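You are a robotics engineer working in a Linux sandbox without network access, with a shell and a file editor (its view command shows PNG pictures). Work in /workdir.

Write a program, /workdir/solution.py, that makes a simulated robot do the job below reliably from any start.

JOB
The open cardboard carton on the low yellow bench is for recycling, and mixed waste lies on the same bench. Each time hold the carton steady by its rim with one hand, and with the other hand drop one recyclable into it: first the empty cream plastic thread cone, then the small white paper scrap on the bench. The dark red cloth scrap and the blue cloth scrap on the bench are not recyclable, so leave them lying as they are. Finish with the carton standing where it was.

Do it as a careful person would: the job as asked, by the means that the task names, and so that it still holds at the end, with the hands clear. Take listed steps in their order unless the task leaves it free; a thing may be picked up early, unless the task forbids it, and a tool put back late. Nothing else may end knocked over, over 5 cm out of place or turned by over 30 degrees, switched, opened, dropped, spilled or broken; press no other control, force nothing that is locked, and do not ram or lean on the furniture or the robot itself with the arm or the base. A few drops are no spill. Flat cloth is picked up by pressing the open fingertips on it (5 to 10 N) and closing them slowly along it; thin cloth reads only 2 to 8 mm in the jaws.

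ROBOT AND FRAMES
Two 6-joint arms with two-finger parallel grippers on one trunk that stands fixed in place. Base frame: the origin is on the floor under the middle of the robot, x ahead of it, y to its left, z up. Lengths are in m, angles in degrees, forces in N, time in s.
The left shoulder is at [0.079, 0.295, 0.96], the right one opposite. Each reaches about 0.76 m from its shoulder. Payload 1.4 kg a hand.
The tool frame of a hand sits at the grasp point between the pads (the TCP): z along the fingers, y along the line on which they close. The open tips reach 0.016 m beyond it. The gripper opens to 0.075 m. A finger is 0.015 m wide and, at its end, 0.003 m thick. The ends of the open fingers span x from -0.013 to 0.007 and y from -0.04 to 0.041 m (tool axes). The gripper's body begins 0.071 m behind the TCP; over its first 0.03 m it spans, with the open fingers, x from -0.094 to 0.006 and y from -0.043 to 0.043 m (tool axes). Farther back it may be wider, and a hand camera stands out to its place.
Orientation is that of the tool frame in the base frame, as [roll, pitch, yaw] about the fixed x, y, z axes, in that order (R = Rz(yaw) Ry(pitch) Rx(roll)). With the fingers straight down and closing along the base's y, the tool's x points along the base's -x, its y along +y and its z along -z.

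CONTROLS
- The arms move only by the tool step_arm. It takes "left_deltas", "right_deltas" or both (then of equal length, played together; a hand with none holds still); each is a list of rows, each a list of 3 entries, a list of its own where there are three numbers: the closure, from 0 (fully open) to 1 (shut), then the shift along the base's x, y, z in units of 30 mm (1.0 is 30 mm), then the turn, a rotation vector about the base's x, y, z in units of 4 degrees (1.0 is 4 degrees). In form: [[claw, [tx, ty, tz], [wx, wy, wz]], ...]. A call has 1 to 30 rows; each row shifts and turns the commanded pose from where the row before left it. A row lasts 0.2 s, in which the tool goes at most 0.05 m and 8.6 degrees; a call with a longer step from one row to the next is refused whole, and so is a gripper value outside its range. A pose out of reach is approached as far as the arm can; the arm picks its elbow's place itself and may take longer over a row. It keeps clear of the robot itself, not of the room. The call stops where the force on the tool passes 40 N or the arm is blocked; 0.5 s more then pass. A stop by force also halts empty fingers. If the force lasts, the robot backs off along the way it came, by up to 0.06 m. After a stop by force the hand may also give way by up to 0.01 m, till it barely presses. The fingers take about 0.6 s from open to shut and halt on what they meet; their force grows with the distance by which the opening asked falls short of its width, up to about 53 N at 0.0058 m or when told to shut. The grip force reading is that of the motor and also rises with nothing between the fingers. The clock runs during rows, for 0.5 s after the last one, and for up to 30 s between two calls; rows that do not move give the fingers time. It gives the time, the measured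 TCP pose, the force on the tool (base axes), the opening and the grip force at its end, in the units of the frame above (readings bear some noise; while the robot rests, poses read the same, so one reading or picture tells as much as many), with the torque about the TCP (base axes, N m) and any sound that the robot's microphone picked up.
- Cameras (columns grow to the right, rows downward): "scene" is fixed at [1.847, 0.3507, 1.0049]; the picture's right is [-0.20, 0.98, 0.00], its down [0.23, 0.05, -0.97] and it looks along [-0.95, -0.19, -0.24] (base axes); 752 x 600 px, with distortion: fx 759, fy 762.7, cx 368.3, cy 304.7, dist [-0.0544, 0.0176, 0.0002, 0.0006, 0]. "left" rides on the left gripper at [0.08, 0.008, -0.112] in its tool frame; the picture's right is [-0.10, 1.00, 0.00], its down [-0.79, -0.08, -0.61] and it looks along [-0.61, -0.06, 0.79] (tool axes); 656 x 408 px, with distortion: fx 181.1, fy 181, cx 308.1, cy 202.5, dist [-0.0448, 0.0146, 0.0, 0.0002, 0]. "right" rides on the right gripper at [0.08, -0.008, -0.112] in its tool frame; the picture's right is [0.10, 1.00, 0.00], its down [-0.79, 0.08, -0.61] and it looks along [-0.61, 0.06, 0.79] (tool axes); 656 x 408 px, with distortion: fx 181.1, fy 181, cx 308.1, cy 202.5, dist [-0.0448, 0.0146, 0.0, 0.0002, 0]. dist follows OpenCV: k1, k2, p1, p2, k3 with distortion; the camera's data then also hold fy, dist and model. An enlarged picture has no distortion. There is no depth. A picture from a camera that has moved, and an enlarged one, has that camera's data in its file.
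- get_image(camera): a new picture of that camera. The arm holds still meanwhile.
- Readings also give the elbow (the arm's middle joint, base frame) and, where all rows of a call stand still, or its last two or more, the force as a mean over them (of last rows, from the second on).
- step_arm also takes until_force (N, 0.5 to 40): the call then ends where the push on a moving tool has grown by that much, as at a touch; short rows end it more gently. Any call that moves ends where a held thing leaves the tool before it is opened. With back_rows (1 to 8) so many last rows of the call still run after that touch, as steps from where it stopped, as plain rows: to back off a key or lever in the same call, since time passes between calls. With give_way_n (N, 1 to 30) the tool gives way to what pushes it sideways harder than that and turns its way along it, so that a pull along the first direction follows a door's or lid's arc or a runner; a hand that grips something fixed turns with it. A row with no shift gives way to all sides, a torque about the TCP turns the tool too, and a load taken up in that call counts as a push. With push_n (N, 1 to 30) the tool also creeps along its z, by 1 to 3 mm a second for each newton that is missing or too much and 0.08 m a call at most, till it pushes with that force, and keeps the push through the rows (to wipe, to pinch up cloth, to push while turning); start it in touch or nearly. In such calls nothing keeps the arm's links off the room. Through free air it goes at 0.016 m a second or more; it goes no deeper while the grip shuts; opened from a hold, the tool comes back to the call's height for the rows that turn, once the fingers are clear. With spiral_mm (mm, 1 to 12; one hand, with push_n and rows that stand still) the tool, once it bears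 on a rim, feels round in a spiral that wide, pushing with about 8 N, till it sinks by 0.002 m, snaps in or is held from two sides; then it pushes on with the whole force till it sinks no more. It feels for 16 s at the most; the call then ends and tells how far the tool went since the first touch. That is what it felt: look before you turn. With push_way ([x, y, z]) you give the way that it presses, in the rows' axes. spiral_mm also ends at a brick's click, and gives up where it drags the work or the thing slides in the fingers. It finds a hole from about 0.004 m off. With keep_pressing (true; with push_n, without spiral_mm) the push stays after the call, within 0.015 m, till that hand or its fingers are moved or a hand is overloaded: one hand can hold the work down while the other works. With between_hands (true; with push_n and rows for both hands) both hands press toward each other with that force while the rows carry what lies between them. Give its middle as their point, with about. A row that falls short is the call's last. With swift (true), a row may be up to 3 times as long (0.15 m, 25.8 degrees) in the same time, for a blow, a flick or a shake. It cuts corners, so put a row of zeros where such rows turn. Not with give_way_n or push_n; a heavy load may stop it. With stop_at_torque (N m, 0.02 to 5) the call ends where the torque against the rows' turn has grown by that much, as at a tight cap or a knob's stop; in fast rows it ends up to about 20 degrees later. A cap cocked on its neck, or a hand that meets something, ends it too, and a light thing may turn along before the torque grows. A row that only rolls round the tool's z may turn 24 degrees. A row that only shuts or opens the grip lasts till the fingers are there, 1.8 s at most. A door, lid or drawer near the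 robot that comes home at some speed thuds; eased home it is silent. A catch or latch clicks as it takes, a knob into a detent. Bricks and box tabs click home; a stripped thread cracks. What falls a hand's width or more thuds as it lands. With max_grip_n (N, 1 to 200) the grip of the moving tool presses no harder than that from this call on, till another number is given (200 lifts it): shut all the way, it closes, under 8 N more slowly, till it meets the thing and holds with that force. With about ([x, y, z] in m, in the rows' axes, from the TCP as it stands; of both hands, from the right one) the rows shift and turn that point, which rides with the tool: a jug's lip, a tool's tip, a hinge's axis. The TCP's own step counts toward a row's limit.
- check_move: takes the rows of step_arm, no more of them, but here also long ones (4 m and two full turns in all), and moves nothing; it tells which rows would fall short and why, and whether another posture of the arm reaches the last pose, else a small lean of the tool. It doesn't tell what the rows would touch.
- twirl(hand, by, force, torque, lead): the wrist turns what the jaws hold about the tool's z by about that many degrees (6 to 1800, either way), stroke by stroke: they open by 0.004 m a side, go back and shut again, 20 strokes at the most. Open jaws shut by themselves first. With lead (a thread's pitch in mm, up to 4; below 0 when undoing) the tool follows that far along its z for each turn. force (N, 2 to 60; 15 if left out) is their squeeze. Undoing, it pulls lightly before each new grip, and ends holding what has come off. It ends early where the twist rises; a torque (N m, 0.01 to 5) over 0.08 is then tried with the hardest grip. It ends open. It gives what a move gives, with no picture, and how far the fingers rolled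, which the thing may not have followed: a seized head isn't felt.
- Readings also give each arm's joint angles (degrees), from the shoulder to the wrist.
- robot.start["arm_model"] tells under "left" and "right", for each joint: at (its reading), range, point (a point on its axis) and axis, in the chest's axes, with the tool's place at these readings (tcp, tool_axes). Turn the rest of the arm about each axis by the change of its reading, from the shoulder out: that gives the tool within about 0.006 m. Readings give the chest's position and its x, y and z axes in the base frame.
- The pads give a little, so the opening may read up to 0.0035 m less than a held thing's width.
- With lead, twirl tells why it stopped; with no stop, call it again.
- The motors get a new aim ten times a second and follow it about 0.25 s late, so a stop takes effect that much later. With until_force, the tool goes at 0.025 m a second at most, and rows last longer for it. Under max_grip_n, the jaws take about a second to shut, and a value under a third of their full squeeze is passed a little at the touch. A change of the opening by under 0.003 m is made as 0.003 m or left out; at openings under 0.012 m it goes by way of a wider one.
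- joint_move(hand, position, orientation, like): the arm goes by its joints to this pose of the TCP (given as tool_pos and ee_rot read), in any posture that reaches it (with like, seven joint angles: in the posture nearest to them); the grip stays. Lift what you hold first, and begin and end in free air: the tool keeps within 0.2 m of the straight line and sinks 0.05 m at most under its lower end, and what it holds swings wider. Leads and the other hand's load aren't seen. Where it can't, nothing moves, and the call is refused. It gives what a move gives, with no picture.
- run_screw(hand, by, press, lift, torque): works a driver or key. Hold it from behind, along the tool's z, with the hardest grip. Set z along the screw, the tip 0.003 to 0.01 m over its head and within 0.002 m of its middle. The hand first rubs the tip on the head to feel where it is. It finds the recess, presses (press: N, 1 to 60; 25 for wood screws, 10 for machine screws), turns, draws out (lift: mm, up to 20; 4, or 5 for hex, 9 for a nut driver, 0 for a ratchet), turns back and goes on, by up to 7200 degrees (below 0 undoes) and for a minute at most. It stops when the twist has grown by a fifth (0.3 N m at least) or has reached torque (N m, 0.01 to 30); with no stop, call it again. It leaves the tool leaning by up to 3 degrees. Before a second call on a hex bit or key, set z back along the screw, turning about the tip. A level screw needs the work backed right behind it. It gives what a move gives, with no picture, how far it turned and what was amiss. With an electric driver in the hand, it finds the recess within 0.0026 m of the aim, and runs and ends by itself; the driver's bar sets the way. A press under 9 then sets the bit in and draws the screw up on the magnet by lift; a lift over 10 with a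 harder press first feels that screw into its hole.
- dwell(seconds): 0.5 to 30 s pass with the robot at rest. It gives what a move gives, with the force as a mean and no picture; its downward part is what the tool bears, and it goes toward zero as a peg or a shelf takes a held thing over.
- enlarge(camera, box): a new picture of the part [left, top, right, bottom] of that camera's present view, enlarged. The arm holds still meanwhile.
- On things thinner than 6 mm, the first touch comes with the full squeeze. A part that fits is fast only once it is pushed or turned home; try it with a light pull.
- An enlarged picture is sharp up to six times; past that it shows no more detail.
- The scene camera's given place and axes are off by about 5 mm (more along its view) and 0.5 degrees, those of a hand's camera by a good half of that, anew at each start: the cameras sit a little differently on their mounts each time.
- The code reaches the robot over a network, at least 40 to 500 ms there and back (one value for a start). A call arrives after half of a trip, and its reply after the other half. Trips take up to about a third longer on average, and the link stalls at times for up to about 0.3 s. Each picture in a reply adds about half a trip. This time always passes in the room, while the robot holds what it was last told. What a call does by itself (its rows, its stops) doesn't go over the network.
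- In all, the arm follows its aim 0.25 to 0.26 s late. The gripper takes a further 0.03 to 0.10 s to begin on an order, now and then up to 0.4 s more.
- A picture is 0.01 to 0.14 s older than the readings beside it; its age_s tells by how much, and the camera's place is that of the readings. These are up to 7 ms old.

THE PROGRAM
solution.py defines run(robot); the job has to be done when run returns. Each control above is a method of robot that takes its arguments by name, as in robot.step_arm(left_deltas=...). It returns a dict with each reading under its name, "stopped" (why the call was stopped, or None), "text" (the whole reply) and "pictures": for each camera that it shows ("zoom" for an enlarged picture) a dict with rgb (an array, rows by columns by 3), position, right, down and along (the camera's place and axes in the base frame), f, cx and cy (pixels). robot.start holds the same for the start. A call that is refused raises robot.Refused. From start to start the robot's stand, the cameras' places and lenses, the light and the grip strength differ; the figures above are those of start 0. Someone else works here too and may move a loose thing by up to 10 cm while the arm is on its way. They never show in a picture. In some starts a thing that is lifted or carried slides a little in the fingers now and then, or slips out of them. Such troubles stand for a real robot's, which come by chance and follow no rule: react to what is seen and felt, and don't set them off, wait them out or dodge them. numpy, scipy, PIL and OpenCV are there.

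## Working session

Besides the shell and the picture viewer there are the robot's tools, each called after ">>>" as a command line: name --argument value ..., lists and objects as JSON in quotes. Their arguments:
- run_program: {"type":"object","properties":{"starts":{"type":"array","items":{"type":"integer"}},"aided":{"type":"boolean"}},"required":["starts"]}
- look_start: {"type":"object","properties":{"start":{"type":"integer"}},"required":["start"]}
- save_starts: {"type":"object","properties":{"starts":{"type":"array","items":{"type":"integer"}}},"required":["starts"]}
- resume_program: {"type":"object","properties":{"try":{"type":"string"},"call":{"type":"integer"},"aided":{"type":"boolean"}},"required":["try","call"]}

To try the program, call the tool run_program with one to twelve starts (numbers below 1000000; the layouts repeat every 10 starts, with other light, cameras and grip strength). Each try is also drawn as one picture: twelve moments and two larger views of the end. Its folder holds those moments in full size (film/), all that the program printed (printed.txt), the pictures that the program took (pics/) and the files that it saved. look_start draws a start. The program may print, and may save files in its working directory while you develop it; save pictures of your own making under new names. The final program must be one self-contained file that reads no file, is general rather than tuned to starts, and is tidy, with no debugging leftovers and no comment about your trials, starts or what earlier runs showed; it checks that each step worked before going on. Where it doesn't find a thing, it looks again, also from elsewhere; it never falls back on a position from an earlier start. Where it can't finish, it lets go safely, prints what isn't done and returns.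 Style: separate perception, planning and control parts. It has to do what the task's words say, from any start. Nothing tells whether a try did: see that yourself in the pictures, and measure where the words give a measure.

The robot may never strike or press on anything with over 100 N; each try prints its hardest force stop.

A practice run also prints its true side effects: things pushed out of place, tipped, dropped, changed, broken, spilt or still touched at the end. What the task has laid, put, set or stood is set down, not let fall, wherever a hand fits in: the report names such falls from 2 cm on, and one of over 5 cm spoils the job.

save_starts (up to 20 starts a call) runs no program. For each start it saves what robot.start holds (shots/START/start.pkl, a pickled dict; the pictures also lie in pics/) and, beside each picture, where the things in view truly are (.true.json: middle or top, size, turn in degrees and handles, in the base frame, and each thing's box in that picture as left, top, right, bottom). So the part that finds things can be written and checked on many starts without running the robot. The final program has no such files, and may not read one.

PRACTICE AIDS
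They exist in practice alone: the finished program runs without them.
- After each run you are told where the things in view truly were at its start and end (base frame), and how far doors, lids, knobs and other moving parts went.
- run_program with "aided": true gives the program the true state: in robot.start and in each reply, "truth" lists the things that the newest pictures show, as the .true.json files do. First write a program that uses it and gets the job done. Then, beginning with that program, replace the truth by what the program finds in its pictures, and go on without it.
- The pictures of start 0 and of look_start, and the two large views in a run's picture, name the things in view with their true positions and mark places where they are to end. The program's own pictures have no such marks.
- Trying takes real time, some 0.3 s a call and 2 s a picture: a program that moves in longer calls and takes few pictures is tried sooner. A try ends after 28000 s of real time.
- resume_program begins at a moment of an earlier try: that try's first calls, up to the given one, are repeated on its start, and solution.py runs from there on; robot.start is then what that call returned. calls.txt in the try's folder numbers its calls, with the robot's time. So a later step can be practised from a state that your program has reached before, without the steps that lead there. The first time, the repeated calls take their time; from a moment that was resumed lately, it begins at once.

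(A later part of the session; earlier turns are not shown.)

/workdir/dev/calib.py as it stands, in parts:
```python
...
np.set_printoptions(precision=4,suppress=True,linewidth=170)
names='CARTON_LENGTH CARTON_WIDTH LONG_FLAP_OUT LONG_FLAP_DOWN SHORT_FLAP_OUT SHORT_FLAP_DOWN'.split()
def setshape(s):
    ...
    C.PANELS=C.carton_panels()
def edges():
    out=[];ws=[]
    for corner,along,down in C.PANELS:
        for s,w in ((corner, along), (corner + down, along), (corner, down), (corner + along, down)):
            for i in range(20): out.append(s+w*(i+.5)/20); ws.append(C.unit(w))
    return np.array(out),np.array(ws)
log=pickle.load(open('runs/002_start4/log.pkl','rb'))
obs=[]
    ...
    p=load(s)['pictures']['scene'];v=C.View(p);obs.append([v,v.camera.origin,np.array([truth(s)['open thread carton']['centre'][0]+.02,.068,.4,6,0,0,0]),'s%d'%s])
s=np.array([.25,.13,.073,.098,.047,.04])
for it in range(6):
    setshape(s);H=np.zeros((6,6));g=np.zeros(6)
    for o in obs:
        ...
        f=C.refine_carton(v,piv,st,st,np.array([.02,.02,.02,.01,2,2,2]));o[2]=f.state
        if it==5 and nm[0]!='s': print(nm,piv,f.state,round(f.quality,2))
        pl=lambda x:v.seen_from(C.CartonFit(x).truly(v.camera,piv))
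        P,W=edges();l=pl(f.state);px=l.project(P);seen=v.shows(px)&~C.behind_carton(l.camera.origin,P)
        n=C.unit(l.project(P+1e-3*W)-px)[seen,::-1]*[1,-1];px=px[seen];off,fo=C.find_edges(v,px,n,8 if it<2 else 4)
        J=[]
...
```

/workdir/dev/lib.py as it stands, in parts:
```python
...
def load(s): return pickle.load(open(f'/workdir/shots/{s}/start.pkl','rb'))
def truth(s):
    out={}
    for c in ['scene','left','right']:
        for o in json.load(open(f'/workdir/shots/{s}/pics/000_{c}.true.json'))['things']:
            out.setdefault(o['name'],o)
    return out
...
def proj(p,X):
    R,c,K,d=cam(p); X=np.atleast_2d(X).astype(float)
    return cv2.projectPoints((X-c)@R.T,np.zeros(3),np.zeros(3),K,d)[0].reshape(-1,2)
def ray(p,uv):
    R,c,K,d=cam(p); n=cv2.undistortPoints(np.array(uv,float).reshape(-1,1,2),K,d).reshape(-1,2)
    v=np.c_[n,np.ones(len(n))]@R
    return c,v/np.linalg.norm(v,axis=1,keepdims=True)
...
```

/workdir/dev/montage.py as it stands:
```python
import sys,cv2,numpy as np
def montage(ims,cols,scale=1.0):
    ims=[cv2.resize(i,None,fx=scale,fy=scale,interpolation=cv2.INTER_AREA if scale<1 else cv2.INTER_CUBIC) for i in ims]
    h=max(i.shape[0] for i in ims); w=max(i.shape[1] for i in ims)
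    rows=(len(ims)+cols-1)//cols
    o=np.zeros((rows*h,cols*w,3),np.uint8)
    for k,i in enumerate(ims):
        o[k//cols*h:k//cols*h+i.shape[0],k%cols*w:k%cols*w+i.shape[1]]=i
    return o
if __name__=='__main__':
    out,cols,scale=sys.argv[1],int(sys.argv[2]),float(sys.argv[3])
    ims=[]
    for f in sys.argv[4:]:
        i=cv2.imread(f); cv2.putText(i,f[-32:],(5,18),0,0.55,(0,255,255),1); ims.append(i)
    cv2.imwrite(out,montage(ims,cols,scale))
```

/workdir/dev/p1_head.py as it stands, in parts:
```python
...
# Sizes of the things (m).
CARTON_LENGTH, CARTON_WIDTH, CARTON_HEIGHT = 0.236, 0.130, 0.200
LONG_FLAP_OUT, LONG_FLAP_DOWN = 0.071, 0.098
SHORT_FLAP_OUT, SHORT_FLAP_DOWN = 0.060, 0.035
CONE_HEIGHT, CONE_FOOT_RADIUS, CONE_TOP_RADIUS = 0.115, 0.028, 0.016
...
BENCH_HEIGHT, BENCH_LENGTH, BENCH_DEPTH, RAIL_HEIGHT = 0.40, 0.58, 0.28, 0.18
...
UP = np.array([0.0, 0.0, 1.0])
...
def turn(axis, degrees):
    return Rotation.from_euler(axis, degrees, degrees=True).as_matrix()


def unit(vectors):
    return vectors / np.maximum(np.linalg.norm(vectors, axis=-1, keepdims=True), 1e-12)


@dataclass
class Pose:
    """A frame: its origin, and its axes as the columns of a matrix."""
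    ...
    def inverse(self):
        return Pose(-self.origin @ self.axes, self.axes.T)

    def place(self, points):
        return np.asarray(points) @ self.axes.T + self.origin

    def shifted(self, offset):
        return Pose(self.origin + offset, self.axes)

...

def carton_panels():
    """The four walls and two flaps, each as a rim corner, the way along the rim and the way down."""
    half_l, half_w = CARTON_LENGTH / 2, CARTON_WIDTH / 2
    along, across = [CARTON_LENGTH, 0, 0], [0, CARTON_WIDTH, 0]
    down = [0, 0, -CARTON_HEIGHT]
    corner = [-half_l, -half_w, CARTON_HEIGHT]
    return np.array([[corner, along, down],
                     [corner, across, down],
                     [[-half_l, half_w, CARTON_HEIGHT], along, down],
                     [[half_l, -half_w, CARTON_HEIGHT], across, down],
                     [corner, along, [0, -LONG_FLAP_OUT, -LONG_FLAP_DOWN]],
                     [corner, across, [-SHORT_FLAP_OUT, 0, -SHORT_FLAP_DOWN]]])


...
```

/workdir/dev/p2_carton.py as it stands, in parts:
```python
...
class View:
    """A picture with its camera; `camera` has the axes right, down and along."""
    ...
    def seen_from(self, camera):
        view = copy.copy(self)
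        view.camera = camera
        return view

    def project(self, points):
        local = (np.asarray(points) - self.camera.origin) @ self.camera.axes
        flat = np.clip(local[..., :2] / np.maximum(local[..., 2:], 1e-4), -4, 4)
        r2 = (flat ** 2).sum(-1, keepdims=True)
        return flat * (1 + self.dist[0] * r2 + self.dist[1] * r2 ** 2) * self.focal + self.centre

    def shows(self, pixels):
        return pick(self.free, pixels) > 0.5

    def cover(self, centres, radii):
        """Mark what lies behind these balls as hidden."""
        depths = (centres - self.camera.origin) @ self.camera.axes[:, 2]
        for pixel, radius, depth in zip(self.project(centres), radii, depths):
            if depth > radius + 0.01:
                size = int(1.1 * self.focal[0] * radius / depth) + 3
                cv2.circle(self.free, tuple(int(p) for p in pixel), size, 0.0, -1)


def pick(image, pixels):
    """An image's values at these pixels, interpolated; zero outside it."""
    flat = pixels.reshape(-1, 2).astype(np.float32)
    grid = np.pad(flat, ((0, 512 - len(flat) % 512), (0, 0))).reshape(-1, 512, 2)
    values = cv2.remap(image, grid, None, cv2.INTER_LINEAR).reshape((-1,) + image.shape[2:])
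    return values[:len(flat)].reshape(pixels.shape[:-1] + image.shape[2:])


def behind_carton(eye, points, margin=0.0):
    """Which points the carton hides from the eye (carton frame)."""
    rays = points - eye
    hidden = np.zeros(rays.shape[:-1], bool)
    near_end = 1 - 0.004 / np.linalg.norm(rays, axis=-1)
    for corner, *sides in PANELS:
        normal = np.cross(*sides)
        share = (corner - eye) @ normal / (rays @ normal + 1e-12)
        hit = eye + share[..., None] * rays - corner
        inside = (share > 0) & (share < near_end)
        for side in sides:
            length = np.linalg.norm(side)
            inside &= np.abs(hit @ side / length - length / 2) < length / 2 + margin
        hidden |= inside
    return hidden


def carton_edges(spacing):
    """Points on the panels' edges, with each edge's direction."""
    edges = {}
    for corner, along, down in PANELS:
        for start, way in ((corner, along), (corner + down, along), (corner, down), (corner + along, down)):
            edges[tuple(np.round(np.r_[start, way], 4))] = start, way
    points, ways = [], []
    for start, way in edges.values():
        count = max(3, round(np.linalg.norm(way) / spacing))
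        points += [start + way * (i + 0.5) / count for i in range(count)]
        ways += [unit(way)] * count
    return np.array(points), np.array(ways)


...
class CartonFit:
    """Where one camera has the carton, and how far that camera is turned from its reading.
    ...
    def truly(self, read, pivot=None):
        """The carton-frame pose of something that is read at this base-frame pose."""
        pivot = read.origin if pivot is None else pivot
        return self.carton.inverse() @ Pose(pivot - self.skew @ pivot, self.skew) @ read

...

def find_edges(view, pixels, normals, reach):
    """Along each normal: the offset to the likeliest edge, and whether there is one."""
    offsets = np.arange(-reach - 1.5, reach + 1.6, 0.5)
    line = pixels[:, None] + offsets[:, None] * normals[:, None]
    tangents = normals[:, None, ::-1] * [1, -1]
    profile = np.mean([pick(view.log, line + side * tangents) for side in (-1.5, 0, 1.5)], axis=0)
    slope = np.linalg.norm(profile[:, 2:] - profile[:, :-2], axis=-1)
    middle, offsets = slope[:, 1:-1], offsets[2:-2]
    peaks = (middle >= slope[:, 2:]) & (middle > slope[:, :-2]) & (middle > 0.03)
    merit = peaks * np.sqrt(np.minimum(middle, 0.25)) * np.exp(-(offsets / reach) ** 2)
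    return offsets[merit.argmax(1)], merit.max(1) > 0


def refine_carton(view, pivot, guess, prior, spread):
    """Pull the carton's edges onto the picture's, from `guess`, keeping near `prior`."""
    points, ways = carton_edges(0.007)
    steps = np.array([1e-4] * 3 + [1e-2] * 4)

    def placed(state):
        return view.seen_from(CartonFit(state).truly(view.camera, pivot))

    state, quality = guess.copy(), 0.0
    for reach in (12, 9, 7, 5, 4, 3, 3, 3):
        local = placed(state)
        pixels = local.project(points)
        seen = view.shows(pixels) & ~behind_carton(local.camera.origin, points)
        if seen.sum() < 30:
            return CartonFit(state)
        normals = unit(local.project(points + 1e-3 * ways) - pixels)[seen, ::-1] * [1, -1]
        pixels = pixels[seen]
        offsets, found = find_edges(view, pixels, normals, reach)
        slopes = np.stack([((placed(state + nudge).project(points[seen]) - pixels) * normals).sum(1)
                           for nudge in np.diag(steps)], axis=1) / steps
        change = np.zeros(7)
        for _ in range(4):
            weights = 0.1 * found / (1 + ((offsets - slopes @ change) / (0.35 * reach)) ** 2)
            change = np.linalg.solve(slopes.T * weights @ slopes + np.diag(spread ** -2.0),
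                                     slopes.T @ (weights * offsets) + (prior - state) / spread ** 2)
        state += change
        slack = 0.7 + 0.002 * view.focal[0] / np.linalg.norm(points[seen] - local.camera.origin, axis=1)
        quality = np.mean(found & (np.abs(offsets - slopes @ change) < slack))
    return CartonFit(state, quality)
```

View /workdir/view/a.png

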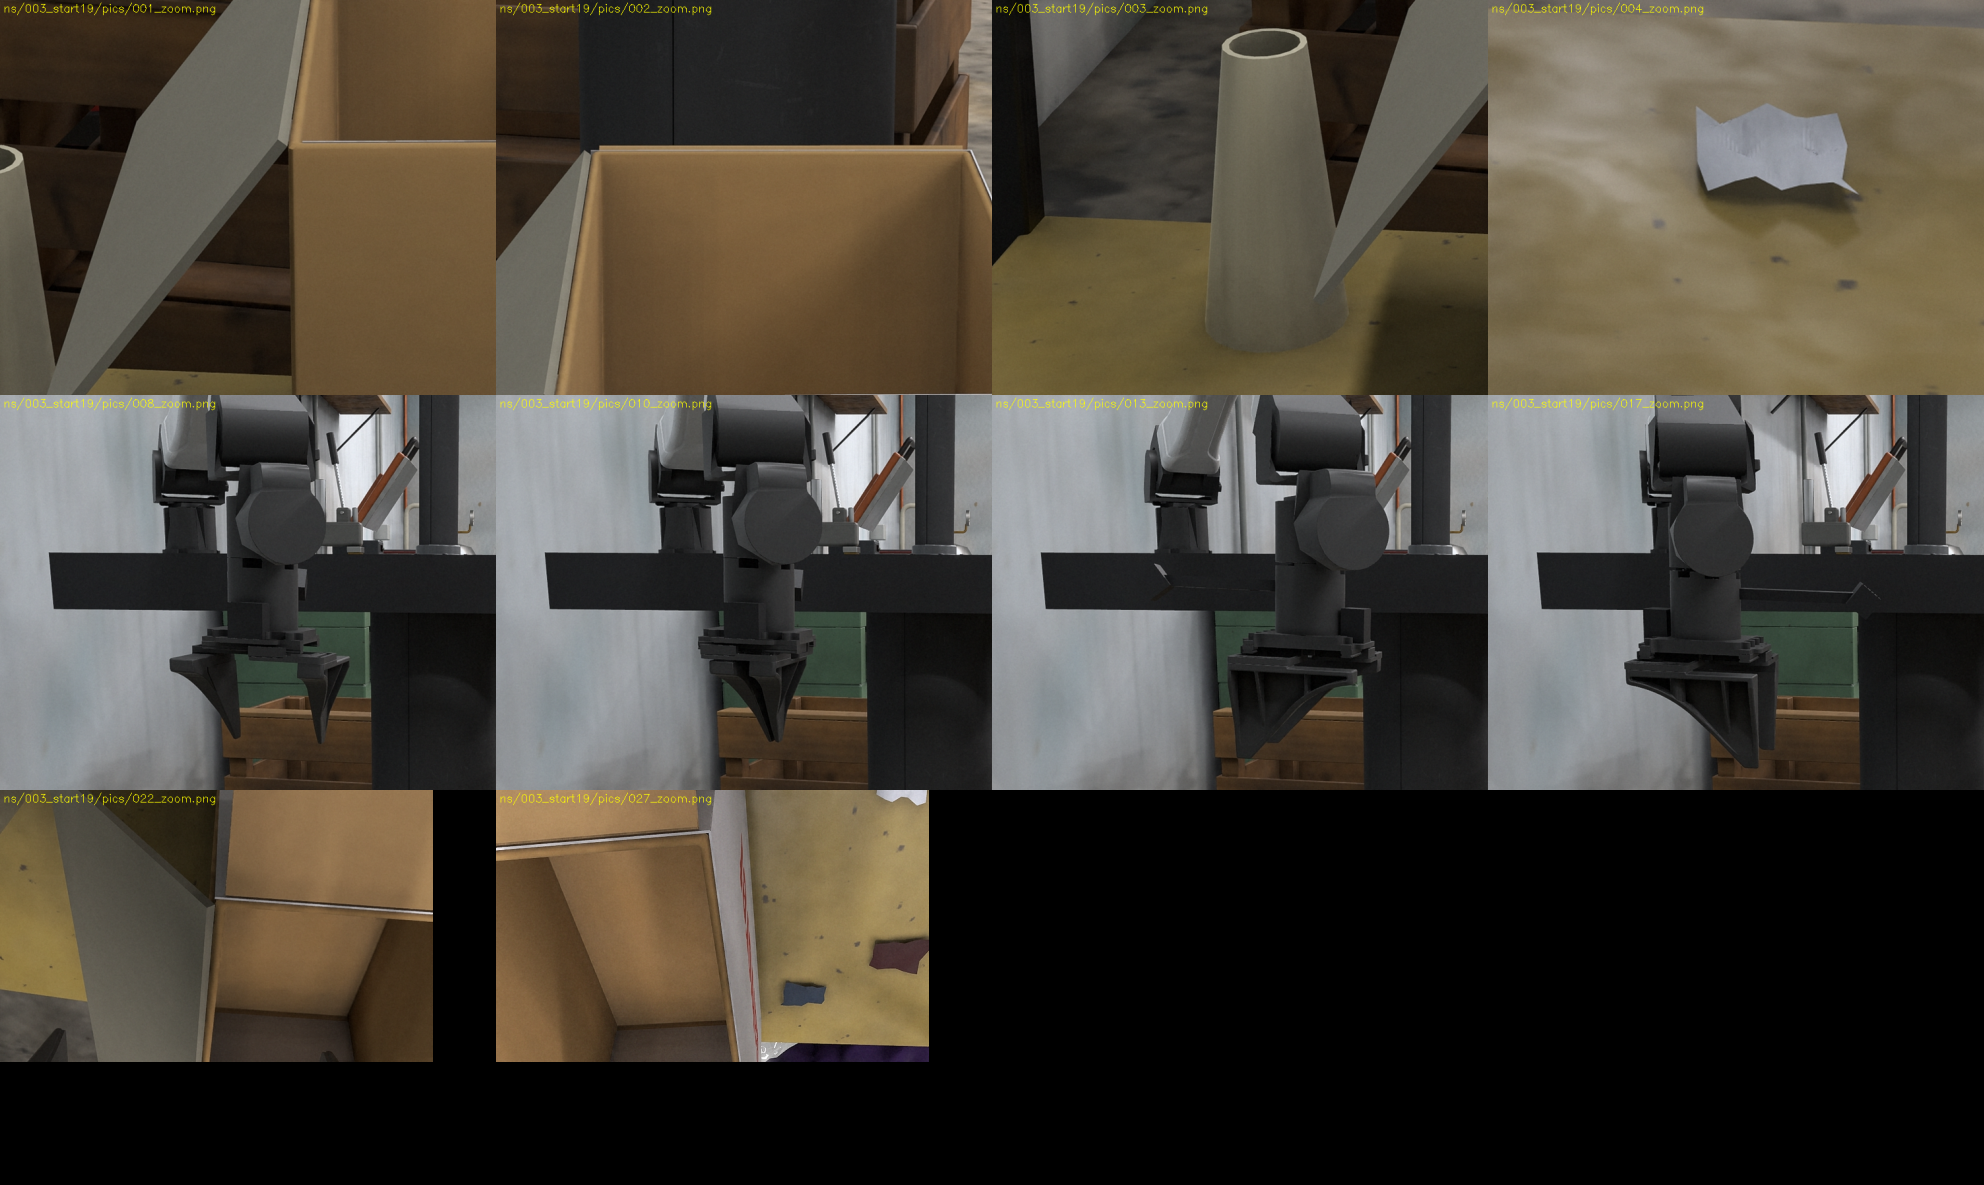

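```bash
cd /workdir; python3 - <<'E'
import re
s=open('dev/p1_head.py').read()
i=s.index('def carton_panels'); 
s=s[:i]+'''def carton_walls(inset):
    """The four walls, that far inside the outer faces: a rim corner, the way along, the way down."""
    half_l, half_w = CARTON_LENGTH / 2 - inset, CARTON_WIDTH / 2 - inset
    corners = np.array([[-half_l, -half_w, CARTON_HEIGHT], [half_l, -half_w, CARTON_HEIGHT],
                        [half_l, half_w, CARTON_HEIGHT], [-half_l, half_w, CARTON_HEIGHT]])
    return np.array([[corner, following - corner, (inset - CARTON_HEIGHT) * UP]
                     for corner, following in zip(corners, np.roll(corners, -1, axis=0))])


def carton_flaps():
    """The upper faces of the two flaps that hang outward from the rim, given like the walls."""
    half_l, half_w = CARTON_LENGTH / 2, CARTON_WIDTH / 2
    return np.array([[[FLAP_INSET - half_l, -half_w - FLAP_GAP, CARTON_HEIGHT],
                      [2 * (half_l - FLAP_INSET), 0, 0], [0, -LONG_FLAP_OUT, -LONG_FLAP_DOWN]],
                     [[-half_l - FLAP_GAP, FLAP_INSET - half_w, CARTON_HEIGHT],
                      [0, 2 * (half_w - FLAP_INSET), 0], [-SHORT_FLAP_OUT, 0, -SHORT_FLAP_DOWN]]])


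def carton_panels():
    """The middle sheets of walls and flaps."""
    panels = np.concatenate([carton_walls(CARTON_WALL / 2), carton_flaps()])
    panels[:, 0, 2] -= CARTON_WALL / 2
    return panels


PANELS = carton_panels()

'''
s=s.replace('''CARTON_LENGTH, CARTON_WIDTH, CARTON_HEIGHT = 0.236, 0.130, 0.200''','''CARTON_LENGTH, CARTON_WIDTH, CARTON_HEIGHT, CARTON_WALL = 0.245, 0.135, 0.200, 0.004
FLAP_INSET, FLAP_GAP = 0.004, 0.002''')
open('dev/p1_head.py','w').write(s)
s=open('dev/p2_carton.py').read()
s=s.replace("    near_end = 1 - 0.004 / np.linalg.norm(rays, axis=-1)\n","").replace("(share < near_end)","(share < 1)")
i=s.index('def carton_edges');j=s.index('@dataclass\nclass CartonFit')
s=s[:i]+'''def carton_lines():
    """The carton's edges: start, way, and for the rim's two edges the side that faces off the rim."""
    plain = np.zeros(3)
    for inset, sign in ((0, 1), (CARTON_WALL, -1)):
        for corner, along, down in carton_walls(inset):
            yield corner, along, sign * unit(np.cross(along, UP))
            yield corner + down, along, plain
            yield corner, down, plain
    for corner, along, down in carton_flaps():
        yield corner + down, along, plain
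        yield corner, down, plain
        yield corner + along, down, plain


def carton_edges(spacing):
    """Points along those edges, with each one's direction and side."""
    samples = []
    for start, way, side in carton_lines():
        count = max(3, round(np.linalg.norm(way) / spacing))
        samples += [(start + way * (i + 0.5) / count, unit(way), side) for i in range(count)]
    return np.swapaxes(samples, 0, 1)


'''+s[j:]
s=s.replace('''def find_edges(view, pixels, normals, reach):
    """Along each normal: the offset to the likeliest edge, and whether there is one."""''','''def find_edges(view, pixels, normals, darker, reach):
    """Along each normal: the offset to the likeliest edge, and whether there is one.

    `darker` is 1 where the picture should darken along the normal, -1 against it, 0 if unknown.
    """''')
s=s.replace('''    slope = np.linalg.norm(profile[:, 2:] - profile[:, :-2], axis=-1)
''','''    rise = profile[:, 2:] - profile[:, :-2]
    slope = np.linalg.norm(rise, axis=-1)
''')
s=s.replace('''    return offsets[merit.argmax(1)]''','''    merit[rise[:, 1:-1, 0] * darker[:, None] > 0] *= 0.5
    return offsets[merit.argmax(1)]''')
s=s.replace("points, ways = carton_edges(0.007)","points, ways, sides = carton_edges(0.007)")
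s=s.replace('''        offsets, found = find_edges(view, pixels, normals, reach)''','''        darker = np.sign(((local.project(points + 1e-3 * sides)[seen] - pixels) * normals).sum(1))
        offsets, found = find_edges(view, pixels, normals, darker, reach)''')
open('dev/p2_carton.py','w').write(s)
s=open('dev/calib.py').read()
s=s.replace("SHORT_FLAP_DOWN'","SHORT_FLAP_DOWN CARTON_WALL FLAP_INSET FLAP_GAP'")
i=s.index('def edges');j=s.index('log=pickle')
s=s[:i]+'''def edges():
    return np.swapaxes([(s+w*(i+.5)/20,C.unit(w),d) for s,w,d in C.carton_lines() for i in range(20)],0,1)
'''+s[j:]
s=s.replace("s=np.array([.25,.13,.073,.098,.047,.04])","s=np.array([.243,.133,.069,.086,.053,.038,.004,.004,.002])").replace("(6,6)","(9,9)").replace("zeros(6)","zeros(9)").replace("eye(6)","eye(9)").replace("[0]*6","[0]*9").replace("P,W=edges()","P,W,S=edges()").replace("C.find_edges(v,px,n,","C.find_edges(v,px,n,np.sign(((l.project(P+1e-3*S)[seen]-px)*n).sum(1)),").replace("range(6)","range(10)").replace("it==5 and nm[0]!='s'","it==9 and nm[0]=='l'")
open('dev/calib.py','w').write(s)
E
cat dev/p1_head.py dev/p2_carton.py > dev/core.py; python3 dev/calib.py
python3 - <<'E'
import sys; sys.path.insert(0,'/workdir/dev')
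from lib import *
from montage import montage
ims=[]
for h in ('left','right'):
    m=np.median([load(s)['pictures'][h]['rgb'] for s in range(20)],axis=0)
    m=np.clip(m*2.2,0,255).astype(np.uint8)[160:300,170:450,::-1]
    k=3; im=cv2.resize(m,None,fx=k,fy=k,interpolation=cv2.INTER_CUBIC)
    d=load(0);R=Rot.from_euler('xyz',d[h+'_ee_rot'],degrees=True).as_matrix()
    pts=[(0.006,s*.0375,z) for s in (-1,1) for z in np.arange(.016,-.05,-.01)]+[(0.006,s*(.04+(.016-z)*.45),z) for s in (-1,1) for z in np.arange(.016,-.05,-.01)]
    for q in (proj(d['pictures'][h],np.array(pts)@R.T+d[h+'_tool_pos'])-[170,160]+.5)*k-.5: cv2.circle(im,tuple(q.round().astype(int)),2,(255,0,255),-1)
    ims.append(im)
cv2.imwrite('/workdir/view/a.png',montage(ims,2))
E
```

```text
[0.2438 0.135  0.0669 0.0852 0.0536 0.0365 0.0039 0.0033 0.0021]
[0.2439 0.1355 0.0662 0.0851 0.0535 0.0357 0.0038 0.0029 0.0023]
[0.2441 0.1357 0.066  0.085  0.0533 0.0354 0.0039 0.0027 0.0025]
[0.244  0.1357 0.0658 0.085  0.053  0.0352 0.0039 0.0026 0.0026]
[0.2439 0.1357 0.0659 0.085  0.0529 0.035  0.0039 0.0026 0.0026]
[0.2439 0.1357 0.0659 0.085  0.0528 0.0348 0.0039 0.0026 0.0026]
[0.2439 0.1357 0.0658 0.085  0.0527 0.0348 0.0039 0.0026 0.0026]
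[0.2439 0.1357 0.0658 0.085  0.0525 0.0347 0.0039 0.0025 0.0026]
[0.2439 0.1357 0.0658 0.085  0.0523 0.0345 0.0039 0.0025 0.0026]
leftleft [0.3748 0.2372 0.8155] [ 0.547   0.0686  0.3965  6.     -0.18   -3.3575  1.314 ] 0.81
leftleft [0.4502 0.2026 0.7528] [ 0.5474  0.0685  0.395   6.     -0.5343 -2.8774  1.384 ] 0.84
leftzoom [0.4502 0.2026 0.7528] [ 0.5431  0.0677  0.3947  6.     -0.7383 -2.1163  1.201 ] 0.96
leftleft [0.5804 0.1222 0.7848] [ 0.5486  0.068   0.3928  6.     -0.9166 -2.043   1.7284] 0.83
leftzoom [0.5804 0.1222 0.7848] [ 0.546   0.0671  0.3945  6.     -1.2517 -1.6484  1.1959] 1.0
leftleft [0.5525 0.0692 0.7283] [ 0.5426  0.0679  0.3949  6.     -1.2751 -1.2507  1.0219] 0.96
leftzoom [0.5525 0.0692 0.7283] [ 0.5447  0.0683  0.3948  6.     -1.2951 -1.4109  1.223 ] 1.0
leftleft [0.5006 0.1285 0.6577] [ 0.5459  0.0705  0.3946  6.     -0.7337 -1.9837  1.1906] 0.91
leftzoom [0.5006 0.1285 0.6577] [ 0.5427  0.0696  0.3947  6.     -1.0945 -1.3904  1.0228] 0.92
leftleft [0.4725 0.2186 0.6199] [ 0.5446  0.0684  0.3926  6.     -0.8828 -2.3098  0.9199] 0.86
leftzoom [0.4725 0.2186 0.6199] [ 0.5448  0.0681  0.4076  6.     -2.0872 -2.9117  1.0901] 0.75
leftleft [0.4506 0.2221 0.5024] [ 0.5437  0.0675  0.3923  6.     -0.7252 -2.0482  1.0986] 0.96
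leftzoom [0.4506 0.2221 0.5024] [ 0.5438  0.0677  0.3955  6.     -1.1202 -2.4     1.2132] 1.0
leftleft [0.3993 0.2233 0.794 ] [ 0.547   0.0687  0.3951  6.     -0.4047 -2.9033  1.2098] 0.82
leftzoom [0.3993 0.2233 0.794 ] [ 0.5416  0.0692  0.396   6.     -0.5448 -2.0877  1.2493] 0.85
[0.2439 0.1357 0.0658 0.085  0.0521 0.0344 0.0039 0.0025 0.0026]
```

View /workdir/view/a.png

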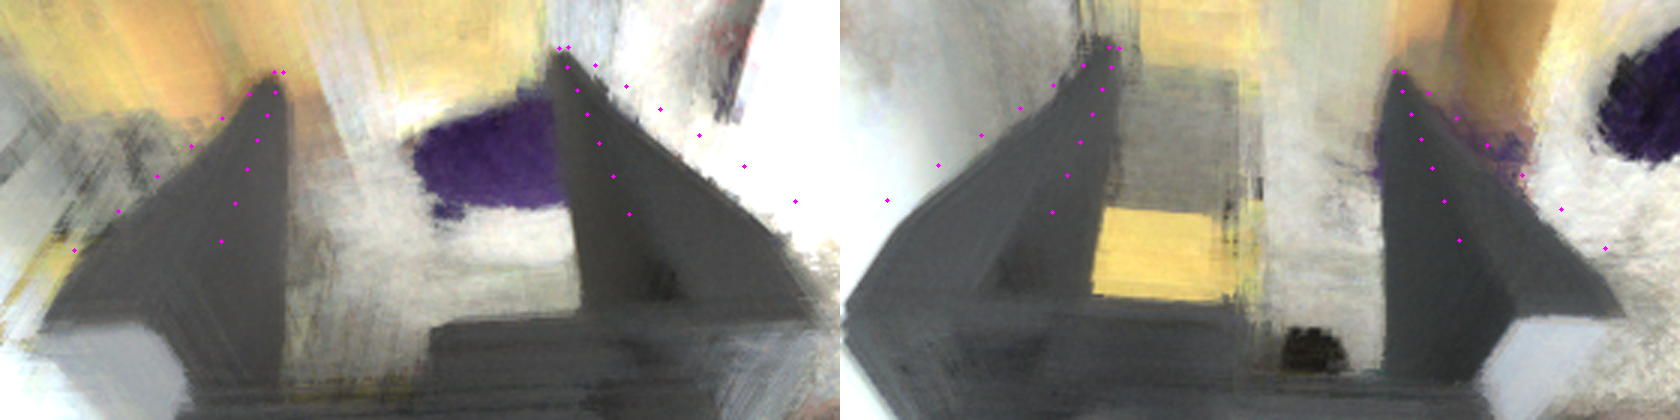

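```bash
cd /workdir; python3 - <<'E'
import sys; sys.path.insert(0,'/workdir/dev')
from lib import *
np.set_printoptions(precision=4,suppress=True,linewidth=170)
d=load(0)
for h,off,inner,outer in [('left',0,[(285,100),(289,200),(287,290),(551,70),(568,190),(579,290)],[(262,85),(222,130),(160,195),(110,242),(580,58),(620,98),(690,160),(750,212)]),('right',840,[(1118,70),(1111,170),(1096,270),(1385,100),(1383,200),(1386,290)],[(1085,60),(1045,105),(980,160),(915,215),(1420,90),(1455,130),(1510,185),(1565,240)])]:
    R=Rot.from_euler('xyz',d[h+'_ee_rot'],degrees=True).as_matrix()
    for pts,kind in ((inner,1),(outer,0)):
        uv=(np.array(pts)-[off,0]+.5)/3-.5+[170,160]
        c,v=ray(d['pictures'][h],uv);c=(c-d[h+'_tool_pos'])@R;v=v@R
        t=(np.sign(v[:,1]*.15+c[1])*.0375-c[1])/v[:,1] if kind else (.005-c[0])/v[:,0]
        print(h,kind,(c+v*t[:,None]).round(4).tolist())
E
sed -i 's/= 0.245, 0.135, 0.200, 0.004/= 0.244, 0.136, 0.200, 0.004/; s/^FLAP_INSET, FLAP_GAP = .*/FLAP_INSET, FLAP_GAP = 0.0025, 0.0025/; s/= 0.071, 0.098/= 0.066, 0.085/; s/= 0.060, 0.035/= 0.052, 0.034/' dev/p1_head.py
```

```text
left 1 [[-0.0003, -0.0375, 0.0114], [-0.0196, -0.0375, -0.0079], [-0.0322, -0.0375, -0.0276], [-0.0057, 0.0375, 0.0237], [-0.026, 0.0375, -0.0052], [-0.0438, 0.0375, -0.0247]]
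left 0 [[0.005, -0.0426, 0.0116], [0.005, -0.0482, -0.0075], [0.005, -0.0557, -0.0291], [0.005, -0.0612, -0.0416], [0.005, 0.0421, 0.0116], [0.005, 0.0468, -0.0074], [0.005, 0.054, -0.0302], [0.005, 0.0589, -0.0448]]
right 1 [[0.0005, -0.0375, 0.0135], [-0.0216, -0.0375, -0.0022], [-0.0352, -0.0375, -0.025], [-0.0042, 0.0375, 0.0167], [-0.0231, 0.0375, -0.0048], [-0.0355, 0.0375, -0.0256]]
right 0 [[0.005, -0.0451, 0.01], [0.005, -0.049, -0.0107], [0.005, -0.0559, -0.0306], [0.005, -0.0613, -0.0461], [0.005, 0.0433, 0.0089], [0.005, 0.0479, -0.0079], [0.005, 0.0548, -0.0265], [0.005, 0.0604, -0.0415]]
```

```bash
cd /workdir; cat >> dev/p1_head.py <<'E'

def finger_balls(opening):
    """Balls (x, y, z, radius; tool frame) that cover both fingers."""
    finger = np.array([[0.000, 0.002, 0.010, 0.006], [-0.008, 0.002, 0.008, 0.006],
                       [-0.002, 0.004, -0.005, 0.009], [-0.014, 0.003, -0.007, 0.008],
                       [-0.004, 0.008, -0.024, 0.012], [-0.025, 0.007, -0.027, 0.012]]
                      + [[x, 0.019, -0.052, 0.019] for x in (-0.011, -0.035, -0.06, -0.083)])
    finger[:, 1] += opening / 2
    return np.concatenate([finger, finger * [1, -1, 1, 1]])


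PALM_BALLS = np.array([[x, y, -0.074, 0.023] for x in (-0.015, -0.045, -0.075) for y in (-0.023, 0.023)]
                      + [[-0.044, 0, z, 0.035] for z in (-0.10, -0.135, -0.17)])
CAMERA_BALLS = np.array([[0.01, 0, -0.117, 0.02], [0.045, 0, -0.117, 0.022], [0.08, 0, -0.12, 0.027]])


def hand_balls(opening):
    return np.concatenate([finger_balls(opening), PALM_BALLS, CAMERA_BALLS])


def place_balls(pose, balls):
    return np.c_[pose.place(balls[:, :3]), balls[:, 3]]

E
python3 - <<'E'
s=open('/workdir/dev/p2_carton.py').read()
i=s.index('    def cover');j=s.index('def pick')
s=s[:i]+'''    def cover(self, balls):
        """Mark what lies behind these balls as hidden."""
        around = unit(np.array(list(itertools.product((-1.0, 0.0, 1.0), repeat=3))))
        for ball in balls:
            surface = ball[:3] + ball[3] * around
            if ((surface - self.camera.origin) @ self.camera.axes[:, 2]).min() > 0.02:
                cv2.fillConvexPoly(self.free, cv2.convexHull(self.project(surface).astype(np.int32)), 0.0)


'''+s[j:]
s+='''

def is_cardboard(log_rgb):
    red_over_green = log_rgb[..., 0] - log_rgb[..., 1]
    green_over_blue = log_rgb[..., 1] - log_rgb[..., 2]
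    return (red_over_green > 0.1) & (green_over_blue > 0.08) & (red_over_green > 0.42 * green_over_blue)


def cardboard_share(view):
    """How much of the carton's mouth, as placed in this view, has the colour of cardboard."""
    xs = np.linspace(-0.45, 0.1, 8) * CARTON_LENGTH
    ys = np.linspace(-0.4, 0.4, 6) * CARTON_WIDTH
    pixels = view.project([(x, y, CARTON_HEIGHT) for x in xs for y in ys])
    seen = view.shows(pixels)
    return is_cardboard(pick(view.log, pixels))[seen].mean() if seen.sum() > 8 else 0.0


def edge_nearness(view, sectors):
    """For each direction of edge, a map that is 1 on such edges and fades away from them."""
    gx, gy = (cv2.Sobel(view.log, cv2.CV_32F, *order) for order in ((1, 0), (0, 1)))
    edges = cv2.Canny((gx * 400).astype(np.int16), (gy * 400).astype(np.int16), 50, 130, L2gradient=True) > 0
    direction = np.arctan2(2 * (gx * gy).sum(-1), (gx ** 2 - gy ** 2).sum(-1)) / 2 + np.pi / 2
    maps = []
    for sector in range(sectors):
        aligned = np.abs(np.sin(direction - sector * np.pi / sectors)) < np.sin(0.9 * np.pi / sectors)
        distance = cv2.distanceTransform((~(edges & aligned)).astype(np.uint8), cv2.DIST_L2, 3)
        maps.append(np.where(view.free > 0, np.exp(-distance / 5), 0.3))
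    return np.pad(maps, ((0, 0), (1, 1), (1, 1)), constant_values=0.25)


def search_carton(view, pivot, skew, spread):
    """Find the carton with no guess of its place; `skew` is the camera's turn as far as it is known."""
    view_in_base = view.seen_from(CartonFit(np.r_[0, 0, 0, 0, skew]).truly(view.camera, pivot))
    grid = np.mgrid[0.15:0.9:0.012, -0.5:0.5:0.012].reshape(2, -1).T
    spots = np.c_[grid, np.full(len(grid), BENCH_HEIGHT)]
    cardboard = cv2.blur(is_cardboard(view.log) * view.free, (61, 61))
    spots = spots[pick(cardboard, view_in_base.project(spots + CARTON_HEIGHT * UP)) > 0.15]
    if not len(spots):
        return None
    sectors = 12
    nearness = edge_nearness(view, sectors)
    points, ways, _ = carton_edges(0.03)
    upper = (points[:, 2] > CARTON_HEIGHT - LONG_FLAP_DOWN - 0.001) & (np.abs(ways[:, 2]) < 0.99)
    guesses = []
    for heading in range(-180, 180, 6):
        axes = turn("z", heading)
        placed = spots[:, None] + points[upper] @ axes.T
        pixels = view_in_base.project(placed)
        run = view_in_base.project(placed + 1e-3 * ways[upper] @ axes.T) - pixels
        sector = np.round(np.arctan2(run[..., 1], run[..., 0]) * sectors / np.pi).astype(int) % sectors
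        cells = np.clip(np.round(pixels).astype(int) + 1, 0, np.array(nearness.shape[:0:-1]) - 1)
        scores = nearness[sector, cells[..., 1], cells[..., 0]].mean(1)
        guesses += [(scores[i], np.r_[spots[i], heading, skew]) for i in np.argsort(-scores)[:3]]
    guesses.sort(key=lambda guess: -guess[0])
    fits = [refine_carton(view, pivot, state, state, spread) for _, state in guesses[:12]]
    fits = [fit for fit in fits if cardboard_share(view.seen_from(fit.truly(view.camera, pivot))) > 0.5]
    return max(fits, key=lambda fit: fit.quality, default=None)


def mount_offset(views):
    """How far a hand's camera sits from its stated place, from the outline of the open fingers.

    The views have their cameras in the tool frame.
    """
    outline = np.array([[-0.036, 0.0375, -0.026], [-0.022, 0.0375, -0.005], [-0.004, 0.0375, 0.014],
                        [0.005, 0.0395, 0.0165], [0.005, 0.0425, 0.012], [0.005, 0.048, -0.008],
                        [0.005, 0.055, -0.029], [0.005, 0.0605, -0.043]])
    shares = np.linspace(0.1, 0.9, 5)[:, None, None]
    offsets = np.mgrid[-12:13, -8:9, -12:13].reshape(3, -1).T * 0.001
    score = -0.15 * len(views) * ((offsets / 0.004) ** 2).sum(1)
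    for side in (1, -1):
        corners = outline * [1, side, 1]
        points = corners[:-1] + shares * np.diff(corners, axis=0)
        outward = side * unit(np.diff(views[0].project(corners), axis=0))[:, ::-1] * [1, -1]
        pixels = views[0].project(points - offsets[:, None, None])
        for view in views:
            bright = view.log.max(-1)
            contrast = pick(bright, pixels + 1.5 * outward) - pick(bright, pixels - 1.5 * outward)
            score += np.clip(contrast, -0.2, 1.0).sum((1, 2))
    return offsets[score.argmax()]
'''
open('/workdir/dev/p2_carton.py','w').write(s)
E
cat dev/p1_head.py dev/p2_carton.py > dev/core.py
cat > dev/t2.py <<'E'
import sys; sys.path.insert(0,'dev')
import core as C, pickle, numpy as np, cv2, time
from lib import load,truth,Rot
np.set_printoptions(precision=2,suppress=True,linewidth=190)
col={}
for s in range(20):
    d=load(s);T=truth(s);c0=np.array(T['open thread carton']['centre'])+[.0233,.0366,-.101];line=f'{s:2d}'
    for h in ('scene','left','right'):
        v=C.View(d['pictures'][h]);piv=v.camera.origin;off=np.zeros(3)
        if h!='scene':
            tool=C.Pose(np.array(d[h+'_tool_pos']),Rot.from_euler('xyz',d[h+'_ee_rot'],degrees=True).as_matrix());piv=tool.origin
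            off=C.mount_offset([v.seen_from(tool.inverse()@v.camera)]); v.camera=v.camera.shifted(tool.axes@off)
            v.cover(C.place_balls(tool,np.r_[C.finger_balls(.075),C.PALM_BALLS]))
        t=time.time();f=C.search_carton(v,piv,np.zeros(3),np.array([.05,.05,.015,10]+[4 if h!='scene' else .5]*3))
        if f is None: line+=' NONE'; continue
        line+=f' | {(off*1000).astype(int) if h!="scene" else ""} {((f.state[:3]-c0)*1000).round().astype(int)} {f.state[3:].round(1) if h!="scene" else f.state[3].round(1)} {f.quality:.2f}'
        l=v.seen_from(f.truly(v.camera,piv));B=C.Pose(c0,C.turn('z',6)).inverse()
        if h=='scene': continue
        for n,p in dict(paper=B.place(T['paper scrap']['centre']),benchL=[-.02,.2,0],benchR=[.03,-.26,0],flap=[0,-.1,.16],short=[-.15,0,.183],cone=B.place(np.array(T['empty thread cone']['centre'])+[-.02,0,.0])).items():
            if (h=='left')==(n in('paper','benchL')) or n=='short':
                g=C.pick(l.log,l.project(np.array([p],float)))[0];col.setdefault(n,[]).append([g[1],g[0]-g[1],g[1]-g[2]])
    print(line)
for n,c in col.items(): print(n,np.min(c,0),np.median(c,0),np.max(c,0))
print(time.time()-t)
E
python3 dev/t2.py
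```

```text
 0 |  [-4  5 -1] 5.8 0.95 | [ 5  1 -1] [-1 -6 -1] [6.3 3.1 4.7 0.1] 0.90 | [-5  2  5] [-3 -6  2] [ 6.5  1.6 -2.6  0.1] 0.98
 1 |  [17 -9 -4] 6.3 0.96 | [-1  4  3] [-1  4  0] [ 7.4  1.9  0.4 -0.6] 0.90 | [ 1  3 -1] [-2 -7 -1] [ 5.1 -0.  -1.2 -0.5] 0.92
 2 |  [ 1 -1 -2] 5.8 0.98 | [1 1 2] [-1  5  0] [ 7.  -2.2  0.2 -0.1] 0.83 | [4 2 3] [-17  10  -1] [10.9 -2.   0.4  0.2] 0.95
 3 |  [ 8 -2 -1] 6.0 0.98 | [ 2  6 -7] [-1  0  4] [7.  0.4 4.3 0.2] 0.93 | [ 1  0 -1] [ 5 -6  0] [ 3.8  1.1 -1.6 -0.7] 0.95
 4 |  [  7 -14  -1] 6.7 0.98 | [ 3  1 -9] [-7  1  5] [ 4.8 -0.3 -3.   0.1] 0.91 | [-2  3 -1] [-6  9  4] [ 6.4 -1.2  3.2 -0.4] 0.92
 5 |  [-2  5 -3] 5.6 0.99 | [-2  1 -3] [-6  0 -2] [ 8.2  2.5  2.7 -0.2] 0.84 | [-5 -1  3] [-3 -5  0] [ 6.1  1.2 -2.   0. ] 0.95
 6 |  [8 2 1] 6.1 1.00 | [-1  3 -2] [-11   4   1] [ 4.3  3.4  2.8 -0.3] 0.91 | [-3  0  2] [ 0 -7  0] [ 5.8  0.8 -3.4  0.5] 0.96
 7 |  [ 1 -9 -6] 6.9 0.96 | [ 0  2 -1] [ 7 13  2] [ 9.5 -0.4 -0.4  0.6] 0.90 | [ 2  3 -1] [-2 -4 -3] [ 5.9 -0.2 -0.6  0. ] 0.88
 8 |  [ 5 -5 -6] 6.0 0.99 | [ 4  4 -7] [-7 -6  0] [4.5 1.4 0.8 0.3] 0.94 | [-3  0 -4] [-7 -2  2] [ 6.7 -1.  -1.5 -0. ] 0.96
 9 |  [-14   0  -4] 6.7 0.96 | [ 5  1 -1] [-5  1  2] [ 4.8 -1.6 -3.   0.1] 0.96 | [-5 -3 -2] [-9  2  5] [ 7.  -2.3 -0.4 -1.1] 0.89
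10 |  [  18 -243   13] -0.8 0.67 NONE | [ 2  0 -4] [-6 -6  2] [ 7.7  1.3 -3.5  1.2] 0.91
11 |  [2 8 3] 6.0 0.98 | [ 2  4 -2] [4 9 3] [ 7.8  1.5  1.2 -0.4] 0.82 | [ 2 -3 -3] [-2 -4 -1] [ 5.5  0.1 -1.3  0.1] 0.90
12 |  [-1  4 -3] 5.9 0.99 | [-1  0  4] [ 6  6 -3] [ 8.6 -2.2 -0.3  1.5] 0.88 | [ 2 -2  0] [-16   9  -1] [10.4 -2.6  0.4 -0.4] 0.90
13 |  [ 7 13  0] 5.3 0.97 | [4 0 3] [ 2 -2 -4] [6.5 0.6 3.7 0.2] 0.90 | [0 1 0] [  2 -10   2] [ 4.1  0.8 -1.1 -0.6] 0.91
14 |  [ 3  4 -6] 6.1 0.98 | [ 6  1 -2] [ 1  4 -3] [ 6.3 -0.9 -2.6  1. ] 0.93 | [-1  1  2] [-6  8  2] [ 6.8 -0.7  3.1 -0.5] 0.91
15 |  [ 0 -1 -4] 6.1 0.98 | [ 2 -1 -2] [1 0 4] [8.3 2.3 0.7 0.4] 0.92 | [ 4  0 -7] [-5 -6  0] [ 6.4  1.2 -1.5  0.2] 0.97
16 |  [ 0 10 -1] 5.8 0.98 | [-4  3  8] [-8  1  2] [5.2 3.2 2.4 0.6] 0.87 | [0 1 3] [ 1 -8 -1] [ 6.1  0.6 -4.3  0.6] 0.96
17 |  [ 3  3 -1] 5.9 0.99 | [ 3 -2  1] [ 5  9 -1] [ 9.  -0.8 -0.1 -0.3] 0.92 | [ 3  1 -3] [-8  1  3] [ 7.   0.  -0.3  0.8] 0.95
18 |  [ 3  5 -5] 5.7 0.97 | [0 1 4] [-3 -4 -1] [4.9 1.2 0.9 1.1] 0.87 | [-1  1 -4] [-5 -2 -2] [ 6.8 -1.  -1.3 -0. ] 0.95
19 |  [-1 11  1] 5.8 0.97 | [ 1  3 -2] [-5  1  3] [ 4.9 -1.7 -3.   0.1] 0.95 | [ 2  2 -7] [-10   5   3] [ 7.9 -2.1  0.2 -0.2] 0.94
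paper [ 4.95 -0.07 -0.09] [ 5.06 -0.03 -0.05] [5.28 0.01 0.02]
benchL [4.53 0.05 0.26] [4.73 0.1  0.34] [5.03 0.14 0.41]
short [4.67 0.11 0.25] [4.89 0.19 0.33] [5.11 0.23 0.4 ]
benchR [4.6  0.03 0.29] [4.75 0.11 0.4 ] [4.92 0.14 0.48]
flap [ 4.49 -0.05  0.02] [4.66 0.01 0.1 ] [4.83 0.05 0.15]
cone [ 4.2  -0.01  0.14] [4.46 0.05 0.19] [4.62 0.07 0.25]
0.878699541091919
```

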